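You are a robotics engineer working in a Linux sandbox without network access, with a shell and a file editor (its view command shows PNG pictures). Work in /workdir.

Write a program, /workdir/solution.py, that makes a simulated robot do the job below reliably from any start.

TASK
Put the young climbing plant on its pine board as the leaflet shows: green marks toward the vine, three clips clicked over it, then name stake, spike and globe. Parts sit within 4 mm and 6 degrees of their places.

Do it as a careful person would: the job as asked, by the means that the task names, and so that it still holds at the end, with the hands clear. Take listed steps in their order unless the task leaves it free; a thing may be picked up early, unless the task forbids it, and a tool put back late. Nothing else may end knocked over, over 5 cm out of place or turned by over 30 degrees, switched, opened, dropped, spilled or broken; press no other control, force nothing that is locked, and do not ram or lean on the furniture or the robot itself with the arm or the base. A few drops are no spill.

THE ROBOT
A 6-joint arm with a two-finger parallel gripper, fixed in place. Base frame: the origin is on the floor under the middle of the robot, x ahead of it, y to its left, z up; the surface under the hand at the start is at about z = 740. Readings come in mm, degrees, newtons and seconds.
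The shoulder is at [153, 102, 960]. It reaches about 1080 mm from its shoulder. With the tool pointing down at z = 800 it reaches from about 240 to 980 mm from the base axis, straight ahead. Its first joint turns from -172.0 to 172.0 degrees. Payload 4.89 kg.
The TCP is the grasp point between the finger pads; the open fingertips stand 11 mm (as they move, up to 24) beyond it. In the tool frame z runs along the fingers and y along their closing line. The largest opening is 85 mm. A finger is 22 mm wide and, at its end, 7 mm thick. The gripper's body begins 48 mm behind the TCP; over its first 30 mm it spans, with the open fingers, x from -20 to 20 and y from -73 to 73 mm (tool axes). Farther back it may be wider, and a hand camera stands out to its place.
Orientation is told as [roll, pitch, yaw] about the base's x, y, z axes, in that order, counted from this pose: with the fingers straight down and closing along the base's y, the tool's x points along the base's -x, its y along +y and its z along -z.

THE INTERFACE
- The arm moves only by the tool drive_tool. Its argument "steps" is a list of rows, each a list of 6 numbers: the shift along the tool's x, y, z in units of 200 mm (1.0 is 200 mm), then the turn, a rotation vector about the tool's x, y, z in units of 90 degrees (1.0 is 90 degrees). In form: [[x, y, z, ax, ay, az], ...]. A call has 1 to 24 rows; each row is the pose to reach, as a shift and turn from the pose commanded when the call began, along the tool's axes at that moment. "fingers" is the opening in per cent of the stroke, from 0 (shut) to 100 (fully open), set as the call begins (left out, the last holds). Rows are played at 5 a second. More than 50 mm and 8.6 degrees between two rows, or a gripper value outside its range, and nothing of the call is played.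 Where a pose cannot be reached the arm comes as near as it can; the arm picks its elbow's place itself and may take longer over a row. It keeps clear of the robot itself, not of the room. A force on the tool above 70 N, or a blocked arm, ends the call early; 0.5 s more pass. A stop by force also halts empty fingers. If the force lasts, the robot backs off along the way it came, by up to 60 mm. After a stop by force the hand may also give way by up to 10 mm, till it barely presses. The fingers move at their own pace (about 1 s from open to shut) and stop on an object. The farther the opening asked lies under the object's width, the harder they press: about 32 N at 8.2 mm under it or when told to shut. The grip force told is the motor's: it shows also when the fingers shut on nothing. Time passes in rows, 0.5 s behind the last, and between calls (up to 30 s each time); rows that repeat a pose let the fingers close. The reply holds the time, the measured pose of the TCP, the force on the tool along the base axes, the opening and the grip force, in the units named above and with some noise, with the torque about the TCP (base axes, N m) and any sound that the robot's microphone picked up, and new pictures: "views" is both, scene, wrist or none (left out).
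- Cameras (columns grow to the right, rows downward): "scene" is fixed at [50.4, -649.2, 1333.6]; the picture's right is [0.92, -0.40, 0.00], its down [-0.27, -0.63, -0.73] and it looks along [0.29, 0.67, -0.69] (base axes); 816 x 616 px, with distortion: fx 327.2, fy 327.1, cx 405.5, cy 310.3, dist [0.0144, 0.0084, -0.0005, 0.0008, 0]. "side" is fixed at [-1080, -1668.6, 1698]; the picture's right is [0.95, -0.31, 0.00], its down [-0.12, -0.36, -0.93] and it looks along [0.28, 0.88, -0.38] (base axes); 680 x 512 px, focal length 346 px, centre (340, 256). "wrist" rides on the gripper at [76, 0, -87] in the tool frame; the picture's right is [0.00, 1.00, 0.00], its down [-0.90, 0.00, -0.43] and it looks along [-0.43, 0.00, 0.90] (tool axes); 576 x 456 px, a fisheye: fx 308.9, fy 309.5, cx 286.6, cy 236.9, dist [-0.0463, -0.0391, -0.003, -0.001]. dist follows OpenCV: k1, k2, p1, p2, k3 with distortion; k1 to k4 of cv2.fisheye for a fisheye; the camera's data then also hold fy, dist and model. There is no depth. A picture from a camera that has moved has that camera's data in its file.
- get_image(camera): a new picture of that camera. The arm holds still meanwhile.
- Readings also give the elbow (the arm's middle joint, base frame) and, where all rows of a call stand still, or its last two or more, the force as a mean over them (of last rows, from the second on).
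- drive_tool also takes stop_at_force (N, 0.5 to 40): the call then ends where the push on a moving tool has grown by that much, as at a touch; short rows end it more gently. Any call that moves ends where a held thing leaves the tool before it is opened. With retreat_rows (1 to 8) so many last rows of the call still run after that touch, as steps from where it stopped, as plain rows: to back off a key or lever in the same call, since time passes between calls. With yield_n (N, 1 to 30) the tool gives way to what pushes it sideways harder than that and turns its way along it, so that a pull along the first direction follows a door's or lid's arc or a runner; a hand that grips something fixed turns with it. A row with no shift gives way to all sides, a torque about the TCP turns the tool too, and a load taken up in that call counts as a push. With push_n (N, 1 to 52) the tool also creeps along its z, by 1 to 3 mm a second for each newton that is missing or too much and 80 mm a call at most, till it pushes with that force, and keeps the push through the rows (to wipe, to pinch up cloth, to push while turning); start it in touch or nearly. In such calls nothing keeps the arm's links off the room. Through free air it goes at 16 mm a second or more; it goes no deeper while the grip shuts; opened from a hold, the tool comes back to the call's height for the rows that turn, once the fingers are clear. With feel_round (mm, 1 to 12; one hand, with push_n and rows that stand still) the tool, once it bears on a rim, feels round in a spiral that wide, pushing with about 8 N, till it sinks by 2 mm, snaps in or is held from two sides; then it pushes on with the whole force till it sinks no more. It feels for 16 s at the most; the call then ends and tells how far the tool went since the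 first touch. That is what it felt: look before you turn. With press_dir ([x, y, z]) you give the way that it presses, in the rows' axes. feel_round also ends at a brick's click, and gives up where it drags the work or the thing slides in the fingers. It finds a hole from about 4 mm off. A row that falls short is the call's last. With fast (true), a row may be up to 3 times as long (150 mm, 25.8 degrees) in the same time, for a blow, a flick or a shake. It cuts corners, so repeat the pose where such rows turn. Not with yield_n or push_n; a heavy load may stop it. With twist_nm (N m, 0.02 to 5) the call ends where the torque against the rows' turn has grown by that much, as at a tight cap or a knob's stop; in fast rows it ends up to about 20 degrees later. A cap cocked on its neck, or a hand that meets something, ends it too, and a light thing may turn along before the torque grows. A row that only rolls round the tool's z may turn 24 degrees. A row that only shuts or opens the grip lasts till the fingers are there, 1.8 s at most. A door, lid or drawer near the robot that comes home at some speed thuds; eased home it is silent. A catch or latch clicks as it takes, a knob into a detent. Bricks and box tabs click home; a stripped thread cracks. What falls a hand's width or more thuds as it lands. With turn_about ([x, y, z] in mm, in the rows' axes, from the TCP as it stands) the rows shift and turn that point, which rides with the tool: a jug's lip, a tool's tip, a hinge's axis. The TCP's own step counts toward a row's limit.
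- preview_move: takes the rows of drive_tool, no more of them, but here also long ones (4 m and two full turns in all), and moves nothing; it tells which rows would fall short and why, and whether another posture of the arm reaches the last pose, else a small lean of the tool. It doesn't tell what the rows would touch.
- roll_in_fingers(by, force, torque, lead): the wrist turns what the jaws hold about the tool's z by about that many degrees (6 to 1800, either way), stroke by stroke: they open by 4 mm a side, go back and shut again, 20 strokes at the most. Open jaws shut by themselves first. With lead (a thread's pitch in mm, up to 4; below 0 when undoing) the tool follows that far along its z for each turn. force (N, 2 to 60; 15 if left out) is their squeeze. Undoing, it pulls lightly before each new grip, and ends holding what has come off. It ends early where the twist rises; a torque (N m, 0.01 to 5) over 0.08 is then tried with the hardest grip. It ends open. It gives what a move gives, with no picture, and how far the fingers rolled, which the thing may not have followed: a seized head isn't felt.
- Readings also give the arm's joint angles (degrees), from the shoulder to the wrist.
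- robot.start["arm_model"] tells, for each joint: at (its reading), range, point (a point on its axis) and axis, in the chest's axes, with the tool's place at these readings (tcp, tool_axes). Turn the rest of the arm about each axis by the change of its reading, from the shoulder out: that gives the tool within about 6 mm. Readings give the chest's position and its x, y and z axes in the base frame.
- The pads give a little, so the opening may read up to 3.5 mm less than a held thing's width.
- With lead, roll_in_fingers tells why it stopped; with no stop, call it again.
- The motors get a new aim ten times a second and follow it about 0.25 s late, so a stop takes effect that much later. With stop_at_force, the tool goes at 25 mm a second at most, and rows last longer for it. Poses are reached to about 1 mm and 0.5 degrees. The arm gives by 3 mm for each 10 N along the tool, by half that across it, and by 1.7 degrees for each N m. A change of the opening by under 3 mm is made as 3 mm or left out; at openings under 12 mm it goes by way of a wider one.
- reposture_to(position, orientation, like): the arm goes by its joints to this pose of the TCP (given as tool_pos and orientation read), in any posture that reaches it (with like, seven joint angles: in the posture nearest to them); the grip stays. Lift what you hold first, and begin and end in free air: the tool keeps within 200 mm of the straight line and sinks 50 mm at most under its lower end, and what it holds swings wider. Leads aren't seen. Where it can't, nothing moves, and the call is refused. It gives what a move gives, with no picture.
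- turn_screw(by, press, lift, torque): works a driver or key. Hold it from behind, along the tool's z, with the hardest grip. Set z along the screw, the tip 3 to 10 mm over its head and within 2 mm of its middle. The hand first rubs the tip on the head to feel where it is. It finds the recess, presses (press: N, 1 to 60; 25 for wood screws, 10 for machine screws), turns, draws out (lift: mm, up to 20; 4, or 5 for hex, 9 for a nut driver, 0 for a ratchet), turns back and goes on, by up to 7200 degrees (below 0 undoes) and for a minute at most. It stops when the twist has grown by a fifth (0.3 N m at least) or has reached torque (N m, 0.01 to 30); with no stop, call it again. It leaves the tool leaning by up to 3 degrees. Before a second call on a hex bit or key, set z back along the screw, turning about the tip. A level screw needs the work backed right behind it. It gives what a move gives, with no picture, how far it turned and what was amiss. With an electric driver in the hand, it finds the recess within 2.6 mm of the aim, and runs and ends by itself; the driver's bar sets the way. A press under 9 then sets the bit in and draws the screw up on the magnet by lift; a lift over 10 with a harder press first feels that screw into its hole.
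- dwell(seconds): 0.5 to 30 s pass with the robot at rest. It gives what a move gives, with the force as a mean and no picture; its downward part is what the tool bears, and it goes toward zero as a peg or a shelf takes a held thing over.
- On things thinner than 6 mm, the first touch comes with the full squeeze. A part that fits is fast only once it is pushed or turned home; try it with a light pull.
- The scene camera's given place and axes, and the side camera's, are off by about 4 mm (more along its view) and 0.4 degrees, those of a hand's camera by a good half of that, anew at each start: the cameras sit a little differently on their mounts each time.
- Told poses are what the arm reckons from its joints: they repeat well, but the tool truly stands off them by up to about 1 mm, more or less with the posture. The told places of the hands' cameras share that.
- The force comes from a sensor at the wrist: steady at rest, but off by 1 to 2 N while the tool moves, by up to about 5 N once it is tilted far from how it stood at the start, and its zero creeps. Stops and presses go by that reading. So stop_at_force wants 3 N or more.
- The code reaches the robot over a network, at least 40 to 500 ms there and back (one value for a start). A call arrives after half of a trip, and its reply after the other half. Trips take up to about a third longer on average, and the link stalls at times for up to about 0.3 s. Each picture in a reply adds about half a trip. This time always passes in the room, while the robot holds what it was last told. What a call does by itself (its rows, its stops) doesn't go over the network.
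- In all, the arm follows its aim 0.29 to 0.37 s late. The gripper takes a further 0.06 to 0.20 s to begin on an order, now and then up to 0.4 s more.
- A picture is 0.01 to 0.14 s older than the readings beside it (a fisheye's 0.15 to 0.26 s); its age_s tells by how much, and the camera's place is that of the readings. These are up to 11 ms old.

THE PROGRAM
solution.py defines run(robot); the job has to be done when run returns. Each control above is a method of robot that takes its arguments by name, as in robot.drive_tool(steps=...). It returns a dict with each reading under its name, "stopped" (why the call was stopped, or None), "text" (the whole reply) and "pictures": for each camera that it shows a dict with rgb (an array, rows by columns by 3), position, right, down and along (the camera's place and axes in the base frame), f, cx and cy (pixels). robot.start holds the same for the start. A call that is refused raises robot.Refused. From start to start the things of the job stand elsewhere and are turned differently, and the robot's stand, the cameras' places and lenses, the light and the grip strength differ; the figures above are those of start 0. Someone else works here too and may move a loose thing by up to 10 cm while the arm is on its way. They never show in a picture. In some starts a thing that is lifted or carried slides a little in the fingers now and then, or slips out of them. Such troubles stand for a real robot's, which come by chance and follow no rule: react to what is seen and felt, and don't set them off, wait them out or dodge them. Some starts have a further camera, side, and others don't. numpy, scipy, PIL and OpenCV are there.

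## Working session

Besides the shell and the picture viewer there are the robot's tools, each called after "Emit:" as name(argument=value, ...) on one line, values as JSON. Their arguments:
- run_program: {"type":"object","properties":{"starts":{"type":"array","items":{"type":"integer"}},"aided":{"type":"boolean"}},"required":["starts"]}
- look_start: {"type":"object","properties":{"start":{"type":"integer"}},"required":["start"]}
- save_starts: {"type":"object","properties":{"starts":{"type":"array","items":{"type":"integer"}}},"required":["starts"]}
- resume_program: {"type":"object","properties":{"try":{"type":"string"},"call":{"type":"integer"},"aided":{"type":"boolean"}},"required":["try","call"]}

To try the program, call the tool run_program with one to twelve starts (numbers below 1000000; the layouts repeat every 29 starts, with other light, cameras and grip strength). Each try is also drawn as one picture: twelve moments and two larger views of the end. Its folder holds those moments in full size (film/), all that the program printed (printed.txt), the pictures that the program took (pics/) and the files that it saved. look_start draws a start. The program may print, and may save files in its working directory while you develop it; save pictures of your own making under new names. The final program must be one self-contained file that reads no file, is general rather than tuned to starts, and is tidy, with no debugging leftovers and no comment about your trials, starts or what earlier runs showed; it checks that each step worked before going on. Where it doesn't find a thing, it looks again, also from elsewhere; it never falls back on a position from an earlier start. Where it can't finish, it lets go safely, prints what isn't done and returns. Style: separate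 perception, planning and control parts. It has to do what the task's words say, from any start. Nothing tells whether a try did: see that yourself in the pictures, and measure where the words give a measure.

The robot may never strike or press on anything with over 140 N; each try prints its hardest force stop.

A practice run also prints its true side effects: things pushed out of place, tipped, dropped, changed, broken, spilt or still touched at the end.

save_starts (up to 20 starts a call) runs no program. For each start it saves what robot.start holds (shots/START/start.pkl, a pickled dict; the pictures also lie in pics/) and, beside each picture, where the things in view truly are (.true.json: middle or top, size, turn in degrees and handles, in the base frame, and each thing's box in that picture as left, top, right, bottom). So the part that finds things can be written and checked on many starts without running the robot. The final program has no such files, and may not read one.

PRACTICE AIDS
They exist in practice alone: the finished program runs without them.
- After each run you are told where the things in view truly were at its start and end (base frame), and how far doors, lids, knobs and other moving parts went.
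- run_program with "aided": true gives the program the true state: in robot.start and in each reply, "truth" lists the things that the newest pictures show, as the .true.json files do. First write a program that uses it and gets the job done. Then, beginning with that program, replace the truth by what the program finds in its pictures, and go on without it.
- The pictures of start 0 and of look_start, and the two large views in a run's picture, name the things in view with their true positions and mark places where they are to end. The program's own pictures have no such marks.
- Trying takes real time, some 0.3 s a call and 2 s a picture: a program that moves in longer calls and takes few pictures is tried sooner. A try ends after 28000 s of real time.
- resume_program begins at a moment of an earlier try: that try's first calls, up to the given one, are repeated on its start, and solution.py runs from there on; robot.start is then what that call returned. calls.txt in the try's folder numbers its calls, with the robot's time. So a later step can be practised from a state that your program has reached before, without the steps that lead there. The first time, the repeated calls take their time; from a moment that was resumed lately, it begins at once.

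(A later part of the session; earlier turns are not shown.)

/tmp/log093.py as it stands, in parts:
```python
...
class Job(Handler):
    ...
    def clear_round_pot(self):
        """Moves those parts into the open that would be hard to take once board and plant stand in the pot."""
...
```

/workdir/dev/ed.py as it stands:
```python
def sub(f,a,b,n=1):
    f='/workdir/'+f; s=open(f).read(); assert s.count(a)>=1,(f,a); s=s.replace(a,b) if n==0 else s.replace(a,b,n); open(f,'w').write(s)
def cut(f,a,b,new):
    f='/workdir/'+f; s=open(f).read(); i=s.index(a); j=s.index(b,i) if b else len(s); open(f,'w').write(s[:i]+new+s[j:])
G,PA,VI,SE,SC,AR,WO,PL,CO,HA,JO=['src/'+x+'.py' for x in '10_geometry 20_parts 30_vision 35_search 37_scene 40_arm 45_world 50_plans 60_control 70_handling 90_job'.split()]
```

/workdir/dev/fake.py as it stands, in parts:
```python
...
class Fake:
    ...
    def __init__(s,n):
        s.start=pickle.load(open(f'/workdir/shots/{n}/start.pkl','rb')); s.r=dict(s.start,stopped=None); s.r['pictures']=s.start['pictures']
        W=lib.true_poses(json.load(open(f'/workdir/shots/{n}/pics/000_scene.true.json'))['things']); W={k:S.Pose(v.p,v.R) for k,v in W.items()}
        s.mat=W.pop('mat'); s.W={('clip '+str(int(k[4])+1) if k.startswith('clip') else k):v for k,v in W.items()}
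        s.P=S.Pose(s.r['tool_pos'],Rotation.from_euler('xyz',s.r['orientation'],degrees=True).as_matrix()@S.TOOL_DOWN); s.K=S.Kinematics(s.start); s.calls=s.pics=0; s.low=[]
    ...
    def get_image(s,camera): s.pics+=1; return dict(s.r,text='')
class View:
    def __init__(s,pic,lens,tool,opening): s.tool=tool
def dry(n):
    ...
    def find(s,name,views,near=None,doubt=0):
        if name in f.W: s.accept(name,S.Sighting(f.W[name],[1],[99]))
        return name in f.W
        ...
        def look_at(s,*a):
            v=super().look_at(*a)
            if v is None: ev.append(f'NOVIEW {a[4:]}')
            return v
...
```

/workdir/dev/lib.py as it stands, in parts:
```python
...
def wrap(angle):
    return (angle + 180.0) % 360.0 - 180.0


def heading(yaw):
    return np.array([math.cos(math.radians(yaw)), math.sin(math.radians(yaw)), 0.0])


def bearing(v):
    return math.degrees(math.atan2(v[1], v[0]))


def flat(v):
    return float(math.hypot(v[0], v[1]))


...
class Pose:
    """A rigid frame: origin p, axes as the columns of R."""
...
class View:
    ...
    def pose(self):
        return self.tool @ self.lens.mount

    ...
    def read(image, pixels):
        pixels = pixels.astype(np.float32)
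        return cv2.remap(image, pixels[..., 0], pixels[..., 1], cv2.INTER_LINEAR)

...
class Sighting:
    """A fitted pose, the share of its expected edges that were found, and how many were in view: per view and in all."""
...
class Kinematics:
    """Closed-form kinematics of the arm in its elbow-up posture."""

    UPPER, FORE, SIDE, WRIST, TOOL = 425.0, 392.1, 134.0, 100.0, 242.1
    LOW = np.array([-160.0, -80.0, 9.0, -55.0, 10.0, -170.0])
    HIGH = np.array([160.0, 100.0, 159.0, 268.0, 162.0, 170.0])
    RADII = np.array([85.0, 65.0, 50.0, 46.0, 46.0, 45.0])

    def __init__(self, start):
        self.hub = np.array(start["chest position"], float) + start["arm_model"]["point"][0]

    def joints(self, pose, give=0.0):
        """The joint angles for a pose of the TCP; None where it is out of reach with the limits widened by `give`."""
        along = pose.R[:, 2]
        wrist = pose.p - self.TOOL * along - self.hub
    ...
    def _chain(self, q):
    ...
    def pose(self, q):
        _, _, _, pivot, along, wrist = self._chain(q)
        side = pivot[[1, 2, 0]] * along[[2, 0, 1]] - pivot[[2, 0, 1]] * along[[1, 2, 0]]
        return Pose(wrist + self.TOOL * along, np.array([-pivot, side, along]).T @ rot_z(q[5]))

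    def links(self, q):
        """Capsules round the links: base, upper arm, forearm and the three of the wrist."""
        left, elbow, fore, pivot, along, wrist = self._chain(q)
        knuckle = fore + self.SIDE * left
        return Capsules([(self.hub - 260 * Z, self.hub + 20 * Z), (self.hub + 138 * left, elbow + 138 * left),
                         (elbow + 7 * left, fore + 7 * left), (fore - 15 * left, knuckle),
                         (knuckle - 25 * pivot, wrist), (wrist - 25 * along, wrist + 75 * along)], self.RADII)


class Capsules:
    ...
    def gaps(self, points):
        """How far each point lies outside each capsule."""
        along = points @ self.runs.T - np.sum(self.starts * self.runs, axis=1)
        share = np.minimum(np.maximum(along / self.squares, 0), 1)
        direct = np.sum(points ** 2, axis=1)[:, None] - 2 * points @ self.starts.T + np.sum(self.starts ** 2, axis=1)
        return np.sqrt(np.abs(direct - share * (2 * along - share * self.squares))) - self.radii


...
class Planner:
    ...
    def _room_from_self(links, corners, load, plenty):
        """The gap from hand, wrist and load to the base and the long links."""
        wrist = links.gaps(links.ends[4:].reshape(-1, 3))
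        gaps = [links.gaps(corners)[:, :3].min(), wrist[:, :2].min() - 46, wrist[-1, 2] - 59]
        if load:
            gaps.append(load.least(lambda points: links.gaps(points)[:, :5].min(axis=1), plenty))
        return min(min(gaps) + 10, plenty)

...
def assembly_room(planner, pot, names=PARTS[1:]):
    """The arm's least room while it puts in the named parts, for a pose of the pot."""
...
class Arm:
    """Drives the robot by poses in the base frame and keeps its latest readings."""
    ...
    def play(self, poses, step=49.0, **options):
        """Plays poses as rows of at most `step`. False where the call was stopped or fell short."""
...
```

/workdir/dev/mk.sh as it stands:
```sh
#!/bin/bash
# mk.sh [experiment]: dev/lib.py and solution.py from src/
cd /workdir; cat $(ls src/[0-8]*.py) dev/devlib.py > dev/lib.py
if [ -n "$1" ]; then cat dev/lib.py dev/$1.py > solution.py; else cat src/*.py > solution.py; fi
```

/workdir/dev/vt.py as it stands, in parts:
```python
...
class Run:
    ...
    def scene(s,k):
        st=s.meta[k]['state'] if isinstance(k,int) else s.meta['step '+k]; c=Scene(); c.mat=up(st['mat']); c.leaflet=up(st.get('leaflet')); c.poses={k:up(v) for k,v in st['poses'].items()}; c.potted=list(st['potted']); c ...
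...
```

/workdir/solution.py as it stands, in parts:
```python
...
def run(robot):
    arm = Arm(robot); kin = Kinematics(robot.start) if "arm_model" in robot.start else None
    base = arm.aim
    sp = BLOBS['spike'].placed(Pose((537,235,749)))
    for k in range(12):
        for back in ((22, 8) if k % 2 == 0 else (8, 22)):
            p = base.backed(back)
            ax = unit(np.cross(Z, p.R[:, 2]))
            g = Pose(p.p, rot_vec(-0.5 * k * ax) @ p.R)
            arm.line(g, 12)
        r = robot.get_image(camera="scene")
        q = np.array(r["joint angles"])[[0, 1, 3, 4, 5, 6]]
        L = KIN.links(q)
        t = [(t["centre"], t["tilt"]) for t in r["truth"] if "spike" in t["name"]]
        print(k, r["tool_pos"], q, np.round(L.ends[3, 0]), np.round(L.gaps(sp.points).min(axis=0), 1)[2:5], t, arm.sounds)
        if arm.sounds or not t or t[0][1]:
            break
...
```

Emit:
resume_program(try="093_start183", call=211, aided=true)

```text
start 183: the program crashed; ended at 461 s after 3 calls; force stops 0; side effects: none; picture: runs/101_start183/film.png
truly, at the start (base frame, mm): filled nursery pot middle [754.0, 244.0, 811.0], turned 166.0 degrees; notched pine board middle [581.0, 494.0, 767.0], turned 0.0 degrees; young climbing plant middle [729.0, 535.0, 918.0], turned -90.0 degrees; white name stake middle [603.0, -66.0, 797.0], turned -90.0 degrees; clay watering spike middle [537.0, 235.0, 788.0], turned 13.0 degrees; blue watering globe middle [730.0, -80.0, 797.0], turned 98.0 degrees; green vine clip middle [624.0, 425.0, 756.0], turned -48.0 degrees; green vine clip middle [534.0, 362.0, 756.0], turned 156.0 degrees; green vine clip middle [579.0, -136.0, 756.0], turned -165.0 degrees
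truly, at the end (base frame, mm): filled nursery pot middle [753.0, 246.0, 811.0], turned 17.0 degrees; notched pine board middle [745.0, 275.0, 979.0], turned 17.0 degrees; young climbing plant middle [754.0, 238.0, 980.0], turned 17.0 degrees; white name stake middle [602.0, -66.0, 797.0], turned -90.0 degrees; clay watering spike middle [537.0, 235.0, 788.0], turned 13.0 degrees; blue watering globe middle [730.0, -80.0, 797.0], turned 98.0 degrees; green vine clip middle [749.0, 262.0, 924.0], turned 17.0 degrees; green vine clip middle [749.0, 262.0, 994.0], turned 17.0 degrees; green vine clip middle [579.0, -136.0, 756.0], turned -165.0 degrees; staking kit board middle [693.0, 284.0, 761.0], turned -90.0 degrees; staking leaflet middle [1044.0, 177.0, 873.0], turned -95.0 degrees
Traceback (most recent call last):
  File "solution.py", line 2649, in run
    q = np.array(r["joint angles"])[[0, 1, 3, 4, 5, 6]]
                 ~^^^^^^^^^^^^^^^^
KeyError: 'joint angles'
```

```bash
cd /workdir && sed -i 's/q = np.array(r\["joint angles"\])/q = np.array(arm.reply["joint angles"])/; s/print(k, r\["tool_pos"\]/print(k, arm.reply["tool_pos"]/' solution.py && tail -12 solution.py
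```

```text
            p = base.backed(back)
            ax = unit(np.cross(Z, p.R[:, 2]))
            g = Pose(p.p, rot_vec(-0.5 * k * ax) @ p.R)
            arm.line(g, 12)
        r = robot.get_image(camera="scene")
        q = np.array(arm.reply["joint angles"])[[0, 1, 3, 4, 5, 6]]
        L = KIN.links(q)
        t = [(t["centre"], t["tilt"]) for t in r["truth"] if "spike" in t["name"]]
        print(k, arm.reply["tool_pos"], q, np.round(L.ends[3, 0]), np.round(L.gaps(sp.points).min(axis=0), 1)[2:5], t, arm.sounds)
        if arm.sounds or not t or t[0][1]:
            break
KIN = Kinematics({"chest position": [0, 0.1, 960], "arm_model": {"point": [[59.9, 0, 0]]}})
```

Emit:
resume_program(try="093_start183", call=211, aided=true)

```text
start 183: the program ran to its end; ended at 464 s after 6 calls; force stops 0; side effects: cl spike is still touched; picture: runs/102_start183/film.png
truly, at the start (base frame, mm): filled nursery pot middle [754.0, 244.0, 811.0], turned 166.0 degrees; notched pine board middle [581.0, 494.0, 767.0], turned 0.0 degrees; young climbing plant middle [729.0, 535.0, 918.0], turned -90.0 degrees; white name stake middle [603.0, -66.0, 797.0], turned -90.0 degrees; clay watering spike middle [537.0, 235.0, 788.0], turned 13.0 degrees; blue watering globe middle [730.0, -80.0, 797.0], turned 98.0 degrees; green vine clip middle [624.0, 425.0, 756.0], turned -48.0 degrees; green vine clip middle [534.0, 362.0, 756.0], turned 156.0 degrees; green vine clip middle [579.0, -136.0, 756.0], turned -165.0 degrees
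truly, at the end (base frame, mm): filled nursery pot middle [753.0, 246.0, 811.0], turned 17.0 degrees; notched pine board middle [745.0, 275.0, 979.0], turned 17.0 degrees; young climbing plant middle [754.0, 239.0, 980.0], turned 17.0 degrees; white name stake middle [602.0, -66.0, 797.0], turned -90.0 degrees; clay watering spike middle [533.0, 237.0, 788.0], turned 11.0 degrees; blue watering globe middle [730.0, -80.0, 797.0], turned 98.0 degrees; green vine clip middle [749.0, 262.0, 924.0], turned 17.0 degrees; green vine clip middle [749.0, 262.0, 994.0], turned 17.0 degrees; green vine clip middle [579.0, -136.0, 756.0], turned -165.0 degrees; staking kit board middle [693.0, 284.0, 761.0], turned -90.0 degrees; staking leaflet middle [1044.0, 177.0, 873.0], turned -95.0 degrees
0 [731.1, 270.4, 995.2] [ 20.9  50.  100.9 242.1 120.1  20.6] [548. 170. 891.] [20.9 17.6 35. ] [([537.0, 235.0, 788.0], 0)] []
1 [717.4, 273.0, 995.6] [ 21.8  49.6 102.4 243.9 120.9  20.5] [537. 175. 889.] [18.3 17.3 43.2] [([533.0, 237.0, 788.0], 6)] []
```

```bash
cd /workdir && cat > dev/p1.py <<'E'

KIN = Kinematics({"chest position": [0, 0.1, 960], "arm_model": {"point": [[59.9, 0, 0]]}})
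def joints_for(sp, a, l, h, pitch=-90, q5=40):
    d = sp - KIN.hub; R = flat(d); q1 = bearing(d) - math.degrees(math.asin(l / R))
    r = math.sqrt(R * R - l * l) - a; z = 827 + h - 960
    c = (r * r + z * z - KIN.UPPER ** 2 - KIN.FORE ** 2) / (2 * KIN.UPPER * KIN.FORE); q3 = math.acos(c)
    q2 = math.atan2(r, z) - math.atan2(KIN.FORE * math.sin(q3), KIN.UPPER + KIN.FORE * c)
    q2, q3 = math.degrees(q2), math.degrees(q3)
    return np.array([q1, q2, q3, q2 + q3 - pitch, q5, 20])
def run(robot):
    arm = Arm(robot); sp = np.array([537., 235, 788])
    def now(): return np.array(arm.reply["joint angles"])[[0, 1, 3, 4, 5, 6]]
    def go(q, **o):
        q0 = now(); n = max(1, int(np.abs(q - q0).max() / 2))
        arm.play([KIN.pose(q0 + (q - q0) * k / n) for k in range(1, n + 1)] + [KIN.pose(q)], 30); arm.aim = arm.pose
    def state():
        t = [t for t in robot.get_image(camera="scene")["truth"] if "spike" in t["name"]]
        return (np.array(t[0]["centre"]), t[0]["tilt"]) if t else (None, None)
    go(joints_for(sp, 140, 50, 75, q5=122)); go(joints_for(sp, 140, 50, 75))
    for pitch, h, l, a0, a1 in PROBES:
        go(joints_for(sp, 125, l, h, pitch)); sp0, t0 = state()
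        if sp0 is None or t0 > 3: print("lost", sp0, t0); return
        sp = sp0; hit = None
        for a in np.arange(a0, a1, -3.0):
            go(joints_for(sp, a, l, h, pitch)); s, t = state()
            if s is None or t != t0 or np.abs(s - sp).max() > 0.5:
                q = now(); _, _, fore, *_ = KIN._chain(q)
                hit = (round(float((sp - fore) @ heading(q[0])), 1), round(float((sp - fore) @ heading(q[0] + 90)), 1), round(fore[2] - 827, 1), s, t); break
        print("pitch", pitch, "h", h, "l", l, "hit", hit)
        go(joints_for(sp, a + 5, l, h, pitch)); go(joints_for(sp, 125, l, h, pitch))
E
(cat dev/lib.py dev/p1.py; echo 'PROBES=[(-90,20,l,90,35) for l in (-75,-35,0,30,60,100,134,185)]+[(-90,53,l,72,15) for l in (-35,0,30,60,100,134,185)]') > solution.py; python3 -c "import solution"
```

```text
(no output)
```

Emit:
resume_program(try="093_start183", call=203, aided=true)

```text
start 183: the program ran to its end; ended at 687 s after 317 calls; force stops 0; side effects: none; picture: runs/103_start183/film.png
truly, at the start (base frame, mm): filled nursery pot middle [754.0, 244.0, 811.0], turned 166.0 degrees; notched pine board middle [581.0, 494.0, 767.0], turned 0.0 degrees; young climbing plant middle [729.0, 535.0, 918.0], turned -90.0 degrees; white name stake middle [603.0, -66.0, 797.0], turned -90.0 degrees; clay watering spike middle [537.0, 235.0, 788.0], turned 13.0 degrees; blue watering globe middle [730.0, -80.0, 797.0], turned 98.0 degrees; green vine clip middle [624.0, 425.0, 756.0], turned -48.0 degrees; green vine clip middle [534.0, 362.0, 756.0], turned 156.0 degrees; green vine clip middle [579.0, -136.0, 756.0], turned -165.0 degrees
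truly, at the end (base frame, mm): filled nursery pot middle [753.0, 246.0, 811.0], turned 17.0 degrees; notched pine board middle [742.0, 273.0, 979.0], turned 17.0 degrees; young climbing plant middle [753.0, 238.0, 980.0], turned 29.0 degrees; white name stake middle [602.0, -66.0, 797.0], turned -90.0 degrees; clay watering spike middle [574.0, 255.0, 760.0], turned -31.0 degrees; blue watering globe middle [730.0, -80.0, 797.0], turned 98.0 degrees; green vine clip middle [746.0, 261.0, 924.0], turned 17.0 degrees; green vine clip middle [746.0, 260.0, 994.0], turned 17.0 degrees; green vine clip middle [579.0, -136.0, 756.0], turned -165.0 degrees; staking kit board middle [693.0, 284.0, 761.0], turned -90.0 degrees
pitch -90 h 20 l -75 hit None
pitch -90 h 20 l -35 hit (59.4, -36.0, np.float64(20.2), array([537., 235., 788.]), 1)
pitch -90 h 20 l 0 hit (70.8, -0.8, np.float64(19.7), array([539., 236., 788.]), 3)
pitch -90 h 20 l 30 hit (70.8, 31.7, np.float64(18.7), array([537., 235., 788.]), 1)
pitch -90 h 20 l 60 hit (49.5, 59.4, np.float64(18.5), array([538., 236., 788.]), 2)
pitch -90 h 20 l 100 hit (45.7, 98.9, np.float64(19.2), array([538., 236., 788.]), 2)
pitch -90 h 20 l 134 hit (52.1, 136.0, np.float64(19.3), array([538., 235., 788.]), 2)
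pitch -90 h 20 l 185 hit None
pitch -90 h 53 l -35 hit (35.7, -36.0, np.float64(51.7), array([538., 235., 788.]), 2)
pitch -90 h 53 l 0 hit (53.8, 1.1, np.float64(54.2), array([538., 236., 788.]), 2)
pitch -90 h 53 l 30 hit (50.2, 29.8, np.float64(53.1), array([574., 255., 760.]), 79)
lost [574. 255. 760.] 79
```

```bash
cd /workdir && (cat dev/lib.py dev/p1.py; echo 'PROBES=[(-90,h,134,a,a-25) for h,a in ((84,24),(78,24),(72,33),(66,42),(58,54))]+[(-90,74,10,40,5),(-90,69,10,46,5)]') > solution.py; python3 -c "import solution"
```

```text
(no output)
```

Emit:
resume_program(try="093_start183", call=203, aided=true)

```text
start 183: the program ran to its end; ended at 594 s after 173 calls; force stops 0; side effects: none; picture: runs/104_start183/film.png
truly, at the start (base frame, mm): filled nursery pot middle [754.0, 244.0, 811.0], turned 166.0 degrees; notched pine board middle [581.0, 494.0, 767.0], turned 0.0 degrees; young climbing plant middle [729.0, 535.0, 918.0], turned -90.0 degrees; white name stake middle [603.0, -66.0, 797.0], turned -90.0 degrees; clay watering spike middle [537.0, 235.0, 788.0], turned 13.0 degrees; blue watering globe middle [730.0, -80.0, 797.0], turned 98.0 degrees; green vine clip middle [624.0, 425.0, 756.0], turned -48.0 degrees; green vine clip middle [534.0, 362.0, 756.0], turned 156.0 degrees; green vine clip middle [579.0, -136.0, 756.0], turned -165.0 degrees
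truly, at the end (base frame, mm): filled nursery pot middle [753.0, 246.0, 811.0], turned 17.0 degrees; notched pine board middle [742.0, 273.0, 979.0], turned 17.0 degrees; young climbing plant middle [753.0, 238.0, 980.0], turned 29.0 degrees; white name stake middle [602.0, -66.0, 797.0], turned -90.0 degrees; clay watering spike middle [537.0, 235.0, 788.0], turned 13.0 degrees; blue watering globe middle [730.0, -80.0, 797.0], turned 98.0 degrees; green vine clip middle [746.0, 261.0, 924.0], turned 17.0 degrees; green vine clip middle [746.0, 260.0, 994.0], turned 17.0 degrees; green vine clip middle [579.0, -136.0, 756.0], turned -165.0 degrees; staking kit board middle [693.0, 284.0, 761.0], turned -90.0 degrees
pitch -90 h 84 l 134 hit None
pitch -90 h 78 l 134 hit None
pitch -90 h 72 l 134 hit None
pitch -90 h 66 l 134 hit None
pitch -90 h 58 l 134 hit None
pitch -90 h 74 l 10 hit None
pitch -90 h 69 l 10 hit None
```

```bash
cd /workdir && cp dev/lib.py /tmp/lib_old.py && cat > /tmp/e.py <<'E'
from ed import *
sub(AR, "RADII = np.array([85.0, 65.0, 50.0, 46.0, 46.0, 45.0])", "RADII = np.array([85.0, 65.0, 50.0, 46.0, 46.0, 45.0, 55.0])")
sub(AR, '''        """Capsules round the links: base, upper arm, forearm and the three of the wrist."""
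        left, elbow, fore, pivot, along, wrist = self._chain(q)
        knuckle = fore + self.SIDE * left
''', '''        """Capsules round the links: base, upper arm, forearm, the three of the wrist, and the forearm's bulging end."""
        left, elbow, fore, pivot, along, wrist = self._chain(q)
        knuckle, bulge = fore + self.SIDE * left, fore + 10 * left
''')
sub(AR, '''(wrist - 25 * along, wrist + 75 * along)], self.RADII)''', '''(wrist - 25 * along, wrist + 75 * along),
                         (bulge, bulge + 18 * (fore - elbow) / self.FORE)], self.RADII)''')
sub(WO, "links.gaps(links.ends[4:].reshape(-1, 3))", "links.gaps(links.ends[4:6].reshape(-1, 3))")
E
cd dev && PYTHONPATH=. python3 /tmp/e.py && cd .. && bash dev/mk.sh && cat dev/fake.py | head -120
```

```text
# dry run with true poses instead of pictures: python3 dev/fake.py START...
import sys,pickle,os,json,time; sys.path[:0]=['/workdir','/workdir/dev']
import numpy as np, solution as S, lib
from scipy.spatial.transform import Rotation
V='-v' in sys.argv
class Fake:
    class Refused(Exception): pass
    def __init__(s,n):
        s.start=pickle.load(open(f'/workdir/shots/{n}/start.pkl','rb')); s.r=dict(s.start,stopped=None); s.r['pictures']=s.start['pictures']
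        W=lib.true_poses(json.load(open(f'/workdir/shots/{n}/pics/000_scene.true.json'))['things']); W={k:S.Pose(v.p,v.R) for k,v in W.items()}
        s.mat=W.pop('mat'); s.W={('clip '+str(int(k[4])+1) if k.startswith('clip') else k):v for k,v in W.items()}
        s.P=S.Pose(s.r['tool_pos'],Rotation.from_euler('xyz',s.r['orientation'],degrees=True).as_matrix()@S.TOOL_DOWN); s.K=S.Kinematics(s.start); s.calls=s.pics=0; s.low=[]
    def drive_tool(s,steps,fingers=None,**k):
        last=s.P; s.calls+=1; f=sys._getframe(2); names=[]
        while f: names.append(f.f_code.co_name); f=f.f_back
        for r in steps:
            P=s.P.nudged(np.array(r)*([200]*3+[90]*3)); g=last.gap_to(P); assert g[0]<=50 and g[1]<=8.6,g; last=P
            if s.K.joints(P) is None: s.low.append('REACH '+'/'.join(names[:3]))
        text=''; sc=s.job.scene
        if 'insert' in names and k.get('stop_at_force') and sc.held not in S.CLIPS:
            fl=sys._getframe(3).f_locals; z=fl['seat'].local((P@sc.hold).p)[2]
            if z<0: P=P.shifted(-z*S.Z)
        s.P=P; s.r=dict(s.r,tool_pos=P.p.round(1).tolist(),orientation=Rotation.from_matrix(P.R@S.TOOL_DOWN).as_euler('xyz',degrees=True).round(1).tolist(),time_s=round(s.r['time_s']+0.2*len(steps)+0.8,1))
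        if fingers is not None:
            w=fingers*.85; fl=sys._getframe(3).f_locals
            if names[1]=='pick' and w<fl['grasp'].width: w=fl['grasp'].width
            if names[1]=='turn_pot': w=max(w,4.8)
            if names[1]=='click' and w<50: text='heard: snap'
            s.r['grip_width']=w
        s.r['text']=text
        return s.r
    def get_image(s,camera): s.pics+=1; return dict(s.r,text='')
class View:
    def __init__(s,pic,lens,tool,opening): s.tool=tool
def dry(n):
    f=Fake(n); S.View=View; S.find_mat=lambda v:(f.mat,1); S.colour_cast=S.Lens.centre_on_pads=lambda *a:0; C=S.Scene
    C.fit_mat=C.follow=C.swap_=lambda *a:None; C.weigh=C.track=C.is_plain=lambda *a:True
    def find(s,name,views,near=None,doubt=0):
        if name in f.W: s.accept(name,S.Sighting(f.W[name],[1],[99]))
        return name in f.W
    C.find=find; C.fit_resting=lambda s,name,v,g,*a,**k:S.Sighting(g,[1],[99])
    ev=[]
    class J(S.Job):
        def travel(s,*a):
            r=super().travel(*a)
            if not r: ev.append('NOWAY '+sys._getframe(1).f_code.co_name); s.noway=a; V and pickle.dump((s.arm.aim,a,s.world,s.arm.opening),open('/workdir/v/noway.pkl','wb'))
            return r
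        def pick(s,name,views,options):
            st,g,r=options[0]; G=S.GRASPS[S.kind_of(name)]; ev.append(f'{name[:2]}{name[5:]}:{G.index(g) if g in G else "s%d"%S.SHIFTING_GRASPS[S.kind_of(name)].index(g)}{"b" if st.tilt>1 else ""}/{r:.0f}'); return super().pick(name,views,options)
        def look_at(s,*a):
            v=super().look_at(*a)
            if v is None: ev.append(f'NOVIEW {a[4:]}')
            return v
    j=f.job=J(f); t=time.process_time()
    try: j.work()
    except S.Trouble as e: print('FAILED',e)
    j.stand_clear()
    print(n,f'{f.calls}c {f.pics}p {f.r["time_s"]:.0f}s cpu {time.process_time()-t:.0f}',' '.join(e for e in ev if not e.startswith('aside cl')),set(f.low) or '',flush=True)
for n in sys.argv[1:]:
    if n!='-v': dry(int(n))
```

```bash
cd /workdir && export OMP_NUM_THREADS=1 OPENBLAS_NUM_THREADS=1; (python3 dev/fake.py $(seq 0 14) > /tmp/f1.txt 2>&1 & python3 dev/fake.py $(seq 15 28) > /tmp/f2.txt 2>&1; wait); cat /tmp/f1.txt /tmp/f2.txt | cut -c1-200
```

```text
Traceback (most recent call last):
  File "/workdir/dev/fake.py", line 60, in <module>
    if n!='-v': dry(int(n))
                ~~~^^^^^^^^
  File "/workdir/dev/fake.py", line 55, in dry
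    try: j.work()
         ~~~~~~^^
  File "/workdir/solution.py", line 2795, in work
    self.attempt("look", self.find_bench)
    ~~~~~~~~~~~~^^^^^^^^^^^^^^^^^^^^^^^^^
  File "/workdir/solution.py", line 2752, in attempt
    step(*names)
    ~~~~^^^^^^^^
  File "/workdir/solution.py", line 2602, in find_bench
    scene.leaflet = find_leaflet(views, scene.mat)
                    ~~~~~~~~~~~~^^^^^^^^^^^^^^^^^^
  File "/workdir/solution.py", line 832, in find_leaflet
    chart = Chart(views, mat, (280, -80), (160, 480), 4.0)
  File "/workdir/solution.py", line 760, in __init__
    self.depths = [view.free_depth(things, ("print",)) for view in views]
                   ^^^^^^^^^^^^^^^
AttributeError: 'View' object has no attribute 'free_depth'
Traceback (most recent call last):
  File "/workdir/dev/fake.py", line 60, in <module>
    if n!='-v': dry(int(n))
                ~~~^^^^^^^^
  File "/workdir/dev/fake.py", line 55, in dry
    try: j.work()
         ~~~~~~^^
  File "/workdir/solution.py", line 2795, in work
    self.attempt("look", self.find_bench)
    ~~~~~~~~~~~~^^^^^^^^^^^^^^^^^^^^^^^^^
  File "/workdir/solution.py", line 2752, in attempt
    step(*names)
    ~~~~^^^^^^^^
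  File "/workdir/solution.py", line 2602, in find_bench
    scene.leaflet = find_leaflet(views, scene.mat)
                    ~~~~~~~~~~~~^^^^^^^^^^^^^^^^^^
  File "/workdir/solution.py", line 832, in find_leaflet
    chart = Chart(views, mat, (280, -80), (160, 480), 4.0)
  File "/workdir/solution.py", line 760, in __init__
    self.depths = [view.free_depth(things, ("print",)) for view in views]
                   ^^^^^^^^^^^^^^^
AttributeError: 'View' object has no attribute 'free_depth'
```

```bash
cd /workdir && cat src/37_scene.py | grep -n "def \|^class " ; python3 - <<'E'
s=open('/workdir/dev/fake.py').read()
s=s.replace("    C.fit_mat=C.follow","    S.find_leaflet=lambda v,mat:mat@S.Pose((245,0,-9)); C.fit_holders=lambda *a:None\n    C.fit_mat=C.follow")
s=s.replace("if names[1]=='click' and w<50","if names[1]=='squeeze' and w<50")
s=s.replace("        def look_at(s,*a):","        def clear_round_pot(s):\n            p=s.scene.poses['pot']; ev.append(f'POT {S.flat(p.p-f.W[\"pot\"].p):.0f}mm yaw{S.wrap(p.yaw-S.bearing(p.p)):.0f} room{S.assembly_room(s.world,p):.0f}'); super().clear_round_pot()\n        def look_at(s,*a):")
open('/workdir/dev/fake.py','w').write(s)
E
timeout 250 python3 dev/fake.py 9 2>&1 | tail -12
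```

```text
18:def convincing(name, sighting):
23:def close_shape(name):
28:def unspun(pose):
34:def tab_drop(view, clip, least, most):
44:class Scene:
47:    def __init__(self):
55:    def loose(self):
59:    def sagging(self):
63:    def screens(self, *names):
68:    def in_sight(self, name, eye, target):
71:    def centre(self, name):
74:    def landmark(self, name):
78:    def place(self, name, pose):
86:    def accept(self, name, sighting):
93:    def is_usual(self, name, pose):
101:    def is_plain(self, name):
105:    def swap(self, one, other):
109:    def lifted(self, name, hold, by_tab):
114:    def released(self, pose, potted=False):
121:    def forget(self, name):
125:    def fit_mat(self, views, slack):
129:    def fit_holders(self, view, near):
136:    def fit(self, name, views, guess, freedom, slack=4.0, frame=None):
139:    def fit_resting(self, name, views, guess, slack=5.0):
162:    def _lying_like(self, kind, pose):
173:    def fit_filled_pot(self, views, guess, slack):
179:    def track(self, name, views, slack=5.0):
197:    def _second_opinion(self, name, view, sighting):
206:    def find(self, name, views, near=None, bar=0.0):
210:    def trace_of(self, name, views):
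215:    def _sight_resting(self, name, views, near, bar):
227:    def find_fallen(self, name, views, near=None, bar=0.0):
235:        def fit(guess):
240:    def refind(self, name, views, places, share=0.0):
248:    def _area(self, name, near):
254:    def _choose(self, name, guesses, fit, bar, enough=1.5):
268:    def _taken(self, name, pose):
275:    def follow(self, view, but=None):
283:    def weigh(self, view):
288:    def _drooped_hold(self, view):
295:    def _fitted_hold(self, view):
299:        def merit(sighting):
    self.attempt("look", self.find_bench)
    ~~~~~~~~~~~~^^^^^^^^^^^^^^^^^^^^^^^^^
  File "/workdir/solution.py", line 2752, in attempt
    step(*names)
    ~~~~^^^^^^^^
  File "/workdir/solution.py", line 2603, in find_bench
    missing = [name for name in PARTS if not scene.find(name, views)]
                                             ~~~~~~~~~~^^^^^^^^^^^^^
  File "/workdir/dev/fake.py", line 40, in find
    if name in f.W: s.accept(name,S.Sighting(f.W[name],[1],[99]))
                                  ~~~~~~~~~~^^^^^^^^^^^^^^^^^^^^
TypeError: Sighting.__init__() takes 3 positional arguments but 4 were given
```

```bash
cd /workdir && cat src/37_scene.py; grep -n -A22 "^class Sighting" src/*.py
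```

```text
# ======================================================================================
# Perception: what is believed of the parts
# ======================================================================================

# The share of a part's edges that a picture has to show.
CONVINCING = {"pot": 0.55, "board": 0.5, "plant": 0.45, "clip": 0.55, "stake": 0.55, "spike": 0.55, "globe": 0.55}
FAINT = 0.38
# The share from which on a close look leaves no doubt.
CLEAR = {"pot": 0.0, "board": 0.8, "plant": 0.68, "clip": 0.8, "stake": 0.7, "spike": 0.75, "globe": 0.75}
# How far the filled pot, and each part in it, may stray along and about its own axes.
PLAY = {"pot": (0.4, 0.4, 0.4, 0.02, 0.02, 0.3), "board": (0.8, 0.8, 0.4, 0.8, 0.8, 0.6),
        "plant": (1.0, 1.0, 2.0, 1.0, 0.3, 4.0), "clip": (2.5, 1.0, 1.0, 2, 2, 3), "stake": (0.5, 0.5, 0.3, 0.7, 1.0, 2.0),
        "spike": (0.4, 0.4, 0.8, 0.7, 0.7, 0.01), "globe": (0.6, 0.6, 1.0, 1.5, 1.5, 0.01)}


def convincing(name, sighting):
    """Whether the newest view of a sighting bears it out."""
    return sighting.counts[-1] >= 12 and sighting.shares[-1] >= CONVINCING[kind_of(name)]


def close_shape(name):
    """The shape by which a part is fitted in the hand or in the pot."""
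    return SHAPES["leafy plant" if name == "plant" else kind_of(name)]


def unspun(pose):
    """The pose of a round part without the turn about its own axis, which can't be seen."""
    yaw = bearing(pose.R[:, 2])
    return Pose(pose.p, rot_z(yaw) @ rot_y(pose.tilt) @ rot_z(-yaw if pose.tilt < 30 else 0))


def tab_drop(view, clip, least, most):
    """How far the end face of a clip's tab is seen below its place."""
    drops, merit = np.arange(least, most, 0.1), 1.0
    for edge in (7, -7):
        points = np.stack(np.broadcast_arrays(-21.0, np.linspace(-3.5, 3.5, 8)[:, None], edge - drops), axis=-1)
        above, below = (view.read(view.rgb, view.project(clip(points + side * Z))).mean(axis=0) + 14 for side in (0.3, -0.3))
        merit = merit * np.linalg.norm(np.log(above / below), axis=1)
    return drops[np.argmax(merit)]


class Scene:
    """The believed poses of the mat and the parts, and of the part in the hand."""

    def __init__(self):
        self.mat, self.leaflet = None, None
        self.poses, self.shares = {}, {}
        self.potted = []
        self.held, self.hold = None, None
        self.by_tab, self.level_hold = False, None

    @property
    def loose(self):
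        return {name: pose for name, pose in self.poses.items() if name not in self.potted}

    @property
    def sagging(self):
        """Whether the held clip has drooped too far to be led into a notch."""
        return self.by_tab and self.level_hold.gap_to(self.hold)[1] > 7

    def screens(self, *names):
        """The things that may hide the named parts."""
        things = [(SHAPES[kind_of(other)], pose) for other, pose in self.poses.items() if other not in names]
        return things + [(SHAPES[name], pose) for name, pose in (("holders", self.mat), ("leaflet", self.leaflet)) if pose]

    def in_sight(self, name, eye, target):
        return not any(shape.hides(pose.local(eye), pose.local([target]))[0] for shape, pose in self.screens(name))

    def centre(self, name):
        return self.poses[name](SHAPES[kind_of(name)].centre)

    def landmark(self, name):
        """The point of a part that is best looked at."""
        return self.poses[name]({"pot": (0, 0, SOIL), "plant": (15, 0, 70)}.get(name, SHAPES[kind_of(name)].centre))

    def place(self, name, pose):
        """Notes a part's pose; it takes along what has been put into it."""
        for other in [other for other in self.potted if parent_of(other) == name]:
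            self.place(other, pose @ self.poses[name].inverse() @ self.poses[other])
        if name in CLIPS and pose.tilt > 90:
            pose = pose @ Pose(R=rot_x(180))
        self.poses[name] = unspun(pose) if name in ROUND else pose

    def accept(self, name, sighting):
        """Believes a sighting; False where there is none."""
        if sighting:
            self.place(name, sighting.pose)
            self.shares[name] = sighting.share
        return sighting is not None

    def is_usual(self, name, pose):
        """Whether a pose is one of those in which a part usually rests."""
        local = self.mat.inverse() @ pose
        if name == "stake" and local.gap_to(STAKE_IN_HOLDER)[0] < 8:
            return True
        return any(abs(local.p[2] - ground(local.p) - rest.p[2]) < 2.5 and abs(local.tilt - rest.tilt) < 4
                   for rest, _, _ in RESTS[kind_of(name)])

    def is_plain(self, name):
        """Whether a part is in the pot, or was last seen clearly and resting as usual."""
        return name in self.potted or self.shares[name] >= CLEAR[kind_of(name)] and self.is_usual(name, self.poses[name])

    def swap(self, one, other):
        for known in (self.poses, self.shares):
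            known[one], known[other] = known[other], known[one]

    def lifted(self, name, hold, by_tab):
        self.held, self.hold = name, hold
        self.by_tab, self.level_hold = by_tab, None
        self.forget(name)

    def released(self, pose, potted=False):
        """Notes where the held part was let go; None where that is unknown."""
        if pose is not None:
            self.place(self.held, pose)
        self.potted += [self.held] * potted
        self.held, self.hold = None, None

    def forget(self, name):
        del self.poses[name]
        self.potted = [other for other in self.potted if other != name]

    def fit_mat(self, views, slack):
        freedom = (15, 15, 0.01, 0.01, 0.01, 2)
        self.mat = fit_shape(SHAPES["mat"], views, self.mat, freedom, self.screens(), slack).pose

    def fit_holders(self, view, near):
        """Corrects the mat's place by the holders that a close view shows near a point."""
        others = [screen for screen in self.screens() if screen[0] is not SHAPES["holders"]]
        sighting = fit_shape(SHAPES["holders"], [view], self.mat, (4, 4, 0.01, 0.01, 0.01, 0.2), others, 5.0, Pose(near))
        if sighting.count >= 12 and sighting.share > 0.5:
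            self.mat = sighting.pose

    def fit(self, name, views, guess, freedom, slack=4.0, frame=None):
        return fit_shape(SHAPES[kind_of(name)], views, guess, freedom, self.screens(name), slack, frame)

    def fit_resting(self, name, views, guess, slack=5.0):
        """Fits a part that rests on the bench, level if that explains the views, else at any slant."""
        kind = kind_of(name)
        pivot = Pose(guess.p if guess.tilt < 30 else guess(SHAPES[kind].centre))
        beside = (np.abs(self.mat.local(pivot.p)[:2]) - MAT_HALF).max()
        lying = self._lying_like(kind, guess)
        if lying:
            best = self.fit(name, views, lying, (8, 8, 0.1, 0.2, 0.2, 8), slack, Pose(lying(SHAPES[kind].centre)))
        elif guess.tilt > 30 or kind == "stake":
            best = self.fit(name, views, guess, (6, 6, 1.0, 3, 3, 8), slack, pivot)
        else:
            height = MAT_TOP - MAT_THICK * (beside > 0) + RESTS[kind][0][0].p[2]
            level = Pose.upright(*guess.p[:2], height, guess.yaw)
            if name == "pot" and self.potted:
                return self.fit_filled_pot(views, level, slack)
            best = self.fit(name, views, level, (8, 8, 0.4, 0.1, 0.1, 8), slack, Pose(level.p))
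        odd = kind == "clip" and beside > -25 or not self.is_usual(name, guess)
        if name != "pot" and (odd or best.share < (0.65 if len(views) == 1 else CLEAR[kind])):
            for start in (guess, best.pose):
                other = self.fit(name, views, start, (8, 8, 4, 10, 10, 8), slack, pivot)
                best = other if other.share > best.share + (0.02 if odd else 0.1) else best
        return best

    def _lying_like(self, kind, pose):
        """The way in which a small part lies plainly on the mat or the bench, where that is close to a pose."""
        middle = self.mat.local(pose(SHAPES[kind].centre))
        height = ground(middle)
        for rest, _, _ in RESTS[kind] if kind in ("stake",) + ROUND and height in (0, -MAT_THICK) else ():
            lying = Pose((0, 0, height), rot_z(bearing(pose.R[:, 2]) - self.mat.yaw)) @ rest
            error = middle - lying(SHAPES[kind].centre)
            if rest.tilt > 30 and abs(error[2]) < 7 and np.abs(np.abs(pose.R[2]) - np.abs(rest.R[2])).max() < 0.2:
                return self.mat @ lying.shifted(error * (1, 1, 0))
        return None

    def fit_filled_pot(self, views, guess, slack):
        """Fits the pot together with what stands in it."""
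        within = {name: self.poses["pot"].inverse() @ self.poses[name] for name in ["pot"] + self.potted}
        pieces = [(material, pose(corners)) for name, pose in within.items() for material, corners in PIECES[kind_of(name)]]
        return fit_shape(Shape(pieces), views, guess, (8, 8, 0.1, 0.02, 0.02, 8), self.screens(*within), slack)

    def track(self, name, views, slack=5.0):
        """Refits a part near its believed pose. False where the newest view doesn't show it there."""
        guess = self.poses[name]
        if name in self.potted:
            guess = guess if name == "plant" else seat_of(name, self.poses)
            sighting = fit_shape(close_shape(name), views, guess, PLAY[kind_of(name)], self.screens(name), slack)
        elif name == "pot" and self.potted:
            steady = Pose.upright(*guess.p[:2], MAT_TOP, guess.yaw)
            sighting = self.fit(name, views, steady, PLAY["pot"], min(slack, 3.0))
            if sighting.share < 0.75:
                moved = self.fit(name, views, self.fit_resting(name, views, guess, 7.0).pose, PLAY["pot"], 2.0)
                sighting = moved if moved.count > 60 and moved.share > sighting.share + 0.1 else sighting
        else:
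            sighting = self.fit_resting(name, views, guess, slack)
        if not convincing(name, sighting):
            sighting = None if name in self.potted else self._second_opinion(name, views[-1], sighting)
        return self.accept(name, sighting)

    def _second_opinion(self, name, view, sighting):
        """Upholds a doubtful sighting where the newest view alone agrees with it or, as in glare, shows nothing better."""
        if sighting.counts[-1] < 12:
            return None
        rival = self.fit(name, [view], sighting.pose, (10, 10, 0.5, 0.5, 0.5, 10), 10.0, Pose(sighting.pose.p))
        if convincing(name, rival) and np.all(np.less(rival.pose.gap_to(sighting.pose), (3, 4))):
            return rival
        return sighting if sighting.shares[-1] > max(FAINT, rival.share - 0.15) else None

    def find(self, name, views, near=None, bar=0.0):
        """Searches the whole bench, or round a point, for a part that rests as usual; its share has to beat `bar`."""
        return self.accept(name, self._sight_resting(name, views, near, max(bar, CONVINCING[kind_of(name)] + 0.1)))

    def trace_of(self, name, views):
        """The likeliest place of a part that the views show too faintly to be sure of it, if any."""
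        sighting = self._sight_resting(name, views, None, FAINT)
        return sighting and sighting.pose(SHAPES[kind_of(name)].centre)

    def _sight_resting(self, name, views, near, bar):
        kind = kind_of(name)
        chart = Chart(views, self.mat, *self._area(name, near), 2.5, self.screens(name))
        count = 8 if kind in ("clip", "stake") else 3
        guesses = [(score, guess) for score, guess in chart.guesses(kind, count) if score > 0.25]
        if kind == "stake":
            guesses.insert(0, (0.6, self.mat @ STAKE_IN_HOLDER))
        if name == "pot" and self.potted:
            guesses += [(score, Pose(guess.p, self.poses["pot"].R @ rot_z(turn)))
                        for score, guess in guesses for turn in (0, 10, -10, 22, -22)]
        return self._choose(name, guesses, functools.partial(self.fit_resting, name, views, slack=7.0), bar)

    def find_fallen(self, name, views, near=None, bar=0.0):
        """Searches for a part that may lie in any way and on anything; its share has to beat `bar`."""
        kind = kind_of(name)
        middle, half = self._area(name, near)
        top = 420 if near is not None or kind in ("board", "plant") else 160
        low, high = np.append(middle - half, -MAT_THICK), np.append(middle + half, top)
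        volume = Volume(views, self.mat, low, high, self.screens(name))

        def fit(guess):
            return self.fit(name, views, guess, np.full(6, 8.0), 7.0, Pose(guess(SHAPES[kind].centre)))

        return self.accept(name, self._choose(name, volume.guesses(kind, 8), fit, max(bar, 0.6), enough=2.0))

    def refind(self, name, views, places, share=0.0):
        """Searches round some places (None: anywhere) for the pose, upright or fallen, that beats `share` by most."""
        ways = (self.find, self.find_fallen) if name != "pot" and len(views) > 1 else (self.find,)
        for near, find in itertools.product(places, ways):
            if share < CLEAR[kind_of(name)] + 0.05 and find(name, views, near, share + 0.04):
                share = self.shares[name]
        return share > 0

    def _area(self, name, near):
        """The middle and the half sides of the area to be searched, in the mat's frame."""
        if near is None:
            return np.array([20, 0]), np.array([260, 560])
        return self.mat.local(near)[:2], np.full(2, 140 + SHAPES[kind_of(name)].reach)

    def _choose(self, name, guesses, fit, bar, enough=1.5):
        """The best of the fitted guesses that shows enough of its edges, above the bench and at a free place, if any."""
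        best, found = 0.0, None
        for score, guess in guesses:
            if best < min(enough, score + 1) and not self._taken(name, guess):
                sighting = fit(guess)
                points = self.mat.local(sighting.pose(BLOBS[kind_of(name)].points))
                over_bench = np.all(np.abs(points[:, :2]) < np.add(MAT_HALF, 30), axis=1)
                sunk = points[over_bench, 2].min(initial=0) < -MAT_THICK - 6
                if (sighting.count >= 15 and sighting.share >= bar and score + sighting.share > best
                        and not sunk and not self._taken(name, sighting.pose)):
                    best, found = score + sighting.share, sighting
        return found

    def _taken(self, name, pose):
        """Whether the leaflet or another part is already known to be there."""
        centre = pose(SHAPES[kind_of(name)].centre)
        if self.leaflet and self.leaflet.local(centre)[0] > -5 and abs(self.leaflet.local(centre)[1]) < 235:
            return True
        return any(np.linalg.norm(self.centre(other) - centre) < 18 for other in self.poses if other != name)

    def follow(self, view, but=None):
        """Looks for the small loose parts that are no longer where this view should show them."""
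        for name in [name for name in self.loose if name != but and name in CLIPS + ROUND]:
            matches = Matches(view, SHAPES[kind_of(name)], self.poses[name], self.screens(name), 3)
            near = np.linalg.norm(self.centre(name) - view.pose.p) < 400
            if near and matches.count >= 30 and matches.share() < 0.3 and not self.track(name, [view]):
                self.find(name, [view], self.centre(name), bar=0.8)

    def weigh(self, view):
        """Refits the part in the hand, which may have slid."""
        self.hold = self._drooped_hold(view) if self.by_tab else self._fitted_hold(view)
        view.screens.append((SHAPES[kind_of(self.held)], view.tool @ self.hold))

    def _drooped_hold(self, view):
        """A clip that is held by its tab comes up level; after that it can only droop, round a line behind the tab."""
        if self.level_hold is None:
            self.level_hold = self.hold @ Pose(-tab_drop(view, view.tool @ self.hold, -1.0, 1.0) * Z)
        drop = max(tab_drop(view, view.tool @ self.level_hold, -1.0, 5.0) - 0.1, 0.0)
        return self.level_hold @ Pose(-1.85 * drop * Z, rot_y(3.0 * drop))

    def _fitted_hold(self, view):
        shape, guess = close_shape(self.held), view.tool @ self.hold
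        frame = view.tool @ Pose((0, 0, 14))

        def merit(sighting):
            slide = sighting.pose(guess.local(frame.p)) - frame.p
            return sighting.share - 0.03 * flat(slide) - 0.012 * abs(slide[2]) - 0.005 * sighting.pose.gap_to(guess)[1]

        best = fit_shape(shape, [view], guess, np.ones(6), slack=0.0)
        near = fit_shape(shape, [view], guess, (1.0, 0.3, 1.0, 0.7, 1.0, 0.7), slack=2.5, frame=frame)
        best = near if near.share > best.share + (-0.02 if self.held == "globe" else 0.04) else best
        if best.share < 0.75:
            starts = [frame.nudged((0, 0, 0, 0, tilt, 0)) @ frame.inverse() @ guess for tilt in (0, -8, 8)]
            slid = max((fit_shape(shape, [view], start, (reach, 0.6, reach, 2, 12, 2), slack=9.0, frame=frame)
                        for start in starts for reach in (2.5, 8)), key=merit)
            best = slid if merit(slid) > merit(best) + 0.08 else best
        return view.tool.inverse() @ best.pose if convincing(self.held, best) else self.hold
src/30_vision.py:235:class Sighting:
src/30_vision.py-236-    """A fitted pose, the share of its expected edges that were found, and how many were in view: per view and in all."""
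src/30_vision.py-237-
src/30_vision.py-238-    def __init__(self, pose, matches):
src/30_vision.py-239-        self.pose = pose
src/30_vision.py-240-        self.shares = np.array([match.share() if match.count else 0.0 for match in matches])
src/30_vision.py-241-        self.counts = np.array([match.count for match in matches])
src/30_vision.py-242-        weights = self.counts * [match.breadth() if match.count else 0.0 for match in matches]
src/30_vision.py-243-        self.count = int(weights.sum())
src/30_vision.py-244-        self.share = float(self.shares @ weights / max(weights.sum(), 1))
src/30_vision.py-245-
src/30_vision.py-246-
src/30_vision.py-247-class Matches:
src/30_vision.py-248-    """The edges of a shape that one view should show, and the edges that it does show near them."""
src/30_vision.py-249-
src/30_vision.py-250-    def __init__(self, view, shape, pose, screens, reach):
src/30_vision.py-251-        eye = view.pose.p
src/30_vision.py-252-        scale = np.linalg.norm(eye - pose(shape.centre)) / view.focal[0]
src/30_vision.py-253-        points, outward, materials, creases = shape.outline(pose.local(eye), max(2.5 * scale, shape.reach / 45))
src/30_vision.py-254-        world, outward = pose(points), outward @ pose.R.T
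src/30_vision.py-255-        pixels = view.project(world)
src/30_vision.py-256-        shown = view.covers(pixels)
src/30_vision.py-257-        for screen, place in view.screens + screens:
```

```bash
cd /workdir && python3 - <<'E'
s=open('/workdir/dev/fake.py').read()
s=s.replace("S.Sighting(f.W[name],[1],[99])","SG(f.W[name])").replace("S.Sighting(g,[1],[99])","SG(g)")
s=s.replace("def dry(n):","class SG:\n    def __init__(s,p): s.pose=p; s.share=1.0; s.count=99\ndef dry(n):")
s=s.replace("def find(s,name,views,near=None,doubt=0)","def find(s,name,views,near=None,bar=0)")
s=s.replace("    ev=[]\n","    ev=[]; C.sagging=False\n")
open('/workdir/dev/fake.py','w').write(s)
E
timeout 250 python3 dev/fake.py 9 2>&1 | tail -12
```

```text
9 215c 73p 502s cpu 54 POT 35mm yaw104 room25 cl2:s29/10 bo:3/21 pl:0/34 cl1:0/21 cl2:0/6 cl3:s0/23 cl3:0/21 st:0/46 sp:0/41 gl:0/21 
```

```bash
cd /workdir && export OMP_NUM_THREADS=1 OPENBLAS_NUM_THREADS=1; (timeout 570 python3 dev/fake.py $(seq 0 14) > /tmp/f1.txt 2>&1 & timeout 570 python3 dev/fake.py $(seq 15 28) > /tmp/f2.txt 2>&1; wait); cat /tmp/f1.txt /tmp/f2.txt | cut -c1-200
```

```text
0 211c 73p 474s cpu 60 POT 0mm yaw86 room15 cl1:s0/17 bo:0/36 pl:0/34 cl1:0/21 cl2:1/12 cl3:s0/58 cl3:0/21 st:0/46 sp:0/15 gl:0/30 
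1 200c 69p 462s cpu 46 POT 0mm yaw98 room25 bo:0/40 pl:0/34 cl1:0/21 cl2:0/14 cl3:s26/11 cl3:0/21 st:0/46 sp:0/16 gl:0/15 
2 230c 77p 527s cpu 48 POT 0mm yaw95 room25 cl1:s1/32 bo:0/39 pl:0/29 cl1:0/21 cl2:s1/13 cl2:0/21 cl3:s1/35 cl3:0/21 st:0/46 sp:0/26 gl:0/14 
3 222c 77p 505s cpu 57 POT 0mm yaw95 room25 cl1:s0/42 cl3:s8/13 bo:0/48 pl:0/34 cl1:0/20 cl2:0/21 cl3:s0/22 cl3:0/21 st:0/46 sp:0/20 gl:0/35 
4 234c 77p 537s cpu 54 POT 0mm yaw104 room25 cl1:s0/45 bo:0/48 pl:0/34 cl1:0/21 cl2:s1/28 cl2:0/21 cl3:s0/23 cl3:0/21 st:0/46 sp:0/33 gl:0/35 
5 197c 69p 450s cpu 49 POT 0mm yaw101 room25 bo:0/19 pl:0/34 cl1:0/21 cl2:3/29 cl3:s1/60 cl3:0/20 st:0/46 sp:0/17 gl:0/30 
6 212c 73p 492s cpu 53 POT 0mm yaw95 room25 cl1:s26/31 cl3:s0/12 bo:0/47 pl:0/34 cl1:0/21 cl2:3/14 cl3:0/21 st:0/46 sp:0/57 gl:0/19 
7 216c 74p 494s cpu 65 POT 0mm yaw83 room23 cl2:s12/12 cl3:s0/49 bo:0/31 pl:0/34 cl1:0/16 cl2:0/21 cl3:s33/14 cl3:0/21 st:0/46 sp:0/56 gl:0/15 
8 229c 77p 530s cpu 53 POT 0mm yaw107 room25 cl2:s3/15 cl3:s14/22 bo:2/19 pl:0/34 cl1:0/21 cl2:0/21 cl3:s3/17 cl3:0/21 st:0/46 sp:0/24 gl:0/13 
15 220c 73p 519s cpu 53 POT 0mm yaw92 room24 cl3:s1/28 bo:0/28 pl:1/24 cl1:0/21 cl2:3/7 cl3:s1/24 cl3:0/21 st:0/46 sp:0/25 gl:0/28 
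16 202c 69p 474s cpu 63 POT 0mm yaw95 room25 cl1:s15/13 bo:0/36 pl:0/34 cl1:0/21 cl2:0/21 cl3:0/17 st:0/46 sp:0/14 gl:0/28 
17 209c 69p 495s cpu 62 POT 0mm yaw104 room25 cl2:s30/12 bo:8/29 pl:0/34 cl1:0/12 cl2:0/21 cl3:3/15 st:0/46 sp:0/19 gl:0/13 
18 222c 77p 493s cpu 50 POT 0mm yaw86 room25 cl1:s0/23 cl2:s0/52 cl3:s27/14 bo:1/16 pl:0/34 cl1:0/16 cl2:0/21 cl3:0/21 st:0/46 sp:0/18 gl:0/16 
19 224c 77p 504s cpu 55 POT 0mm yaw95 room25 cl2:s1/16 cl3:s1/32 bo:0/47 pl:0/34 cl1:0/21 cl2:0/21 cl3:s0/12 cl3:0/21 st:0/46 sp:0/26 gl:0/21 
20 208c 73p 468s cpu 48 POT 0mm yaw95 room25 cl2:s44/9 bo:0/48 pl:0/34 cl1:0/14 cl2:0/21 cl3:s1/54 cl3:0/21 st:0/46 sp:0/32 gl:0/25 
21 225c 77p 511s cpu 48 POT 0mm yaw86 room25 cl1:s1/5 cl3:s1/28 bo:0/48 pl:0/34 cl1:0/21 cl2:0/21 cl3:s36/19 cl3:0/21 st:6b/41 sp:0/18 gl:0/13 
22 224c 77p 508s cpu 62 POT 35mm yaw86 room12 cl1:s0/26 cl2:s3/51 bo:0/28 pl:0/34 cl1:0/21 cl2:0/21 cl3:s0/14 cl3:0/21 st:0/46 sp:0/13 gl:0/30 
23 185c 65p 423s cpu 48 POT 0mm yaw98 room25 bo:0/45 pl:0/34 cl1:0/17 cl2:0/21 cl3:0/21 st:0/46 sp:0/18 gl:0/23 
```

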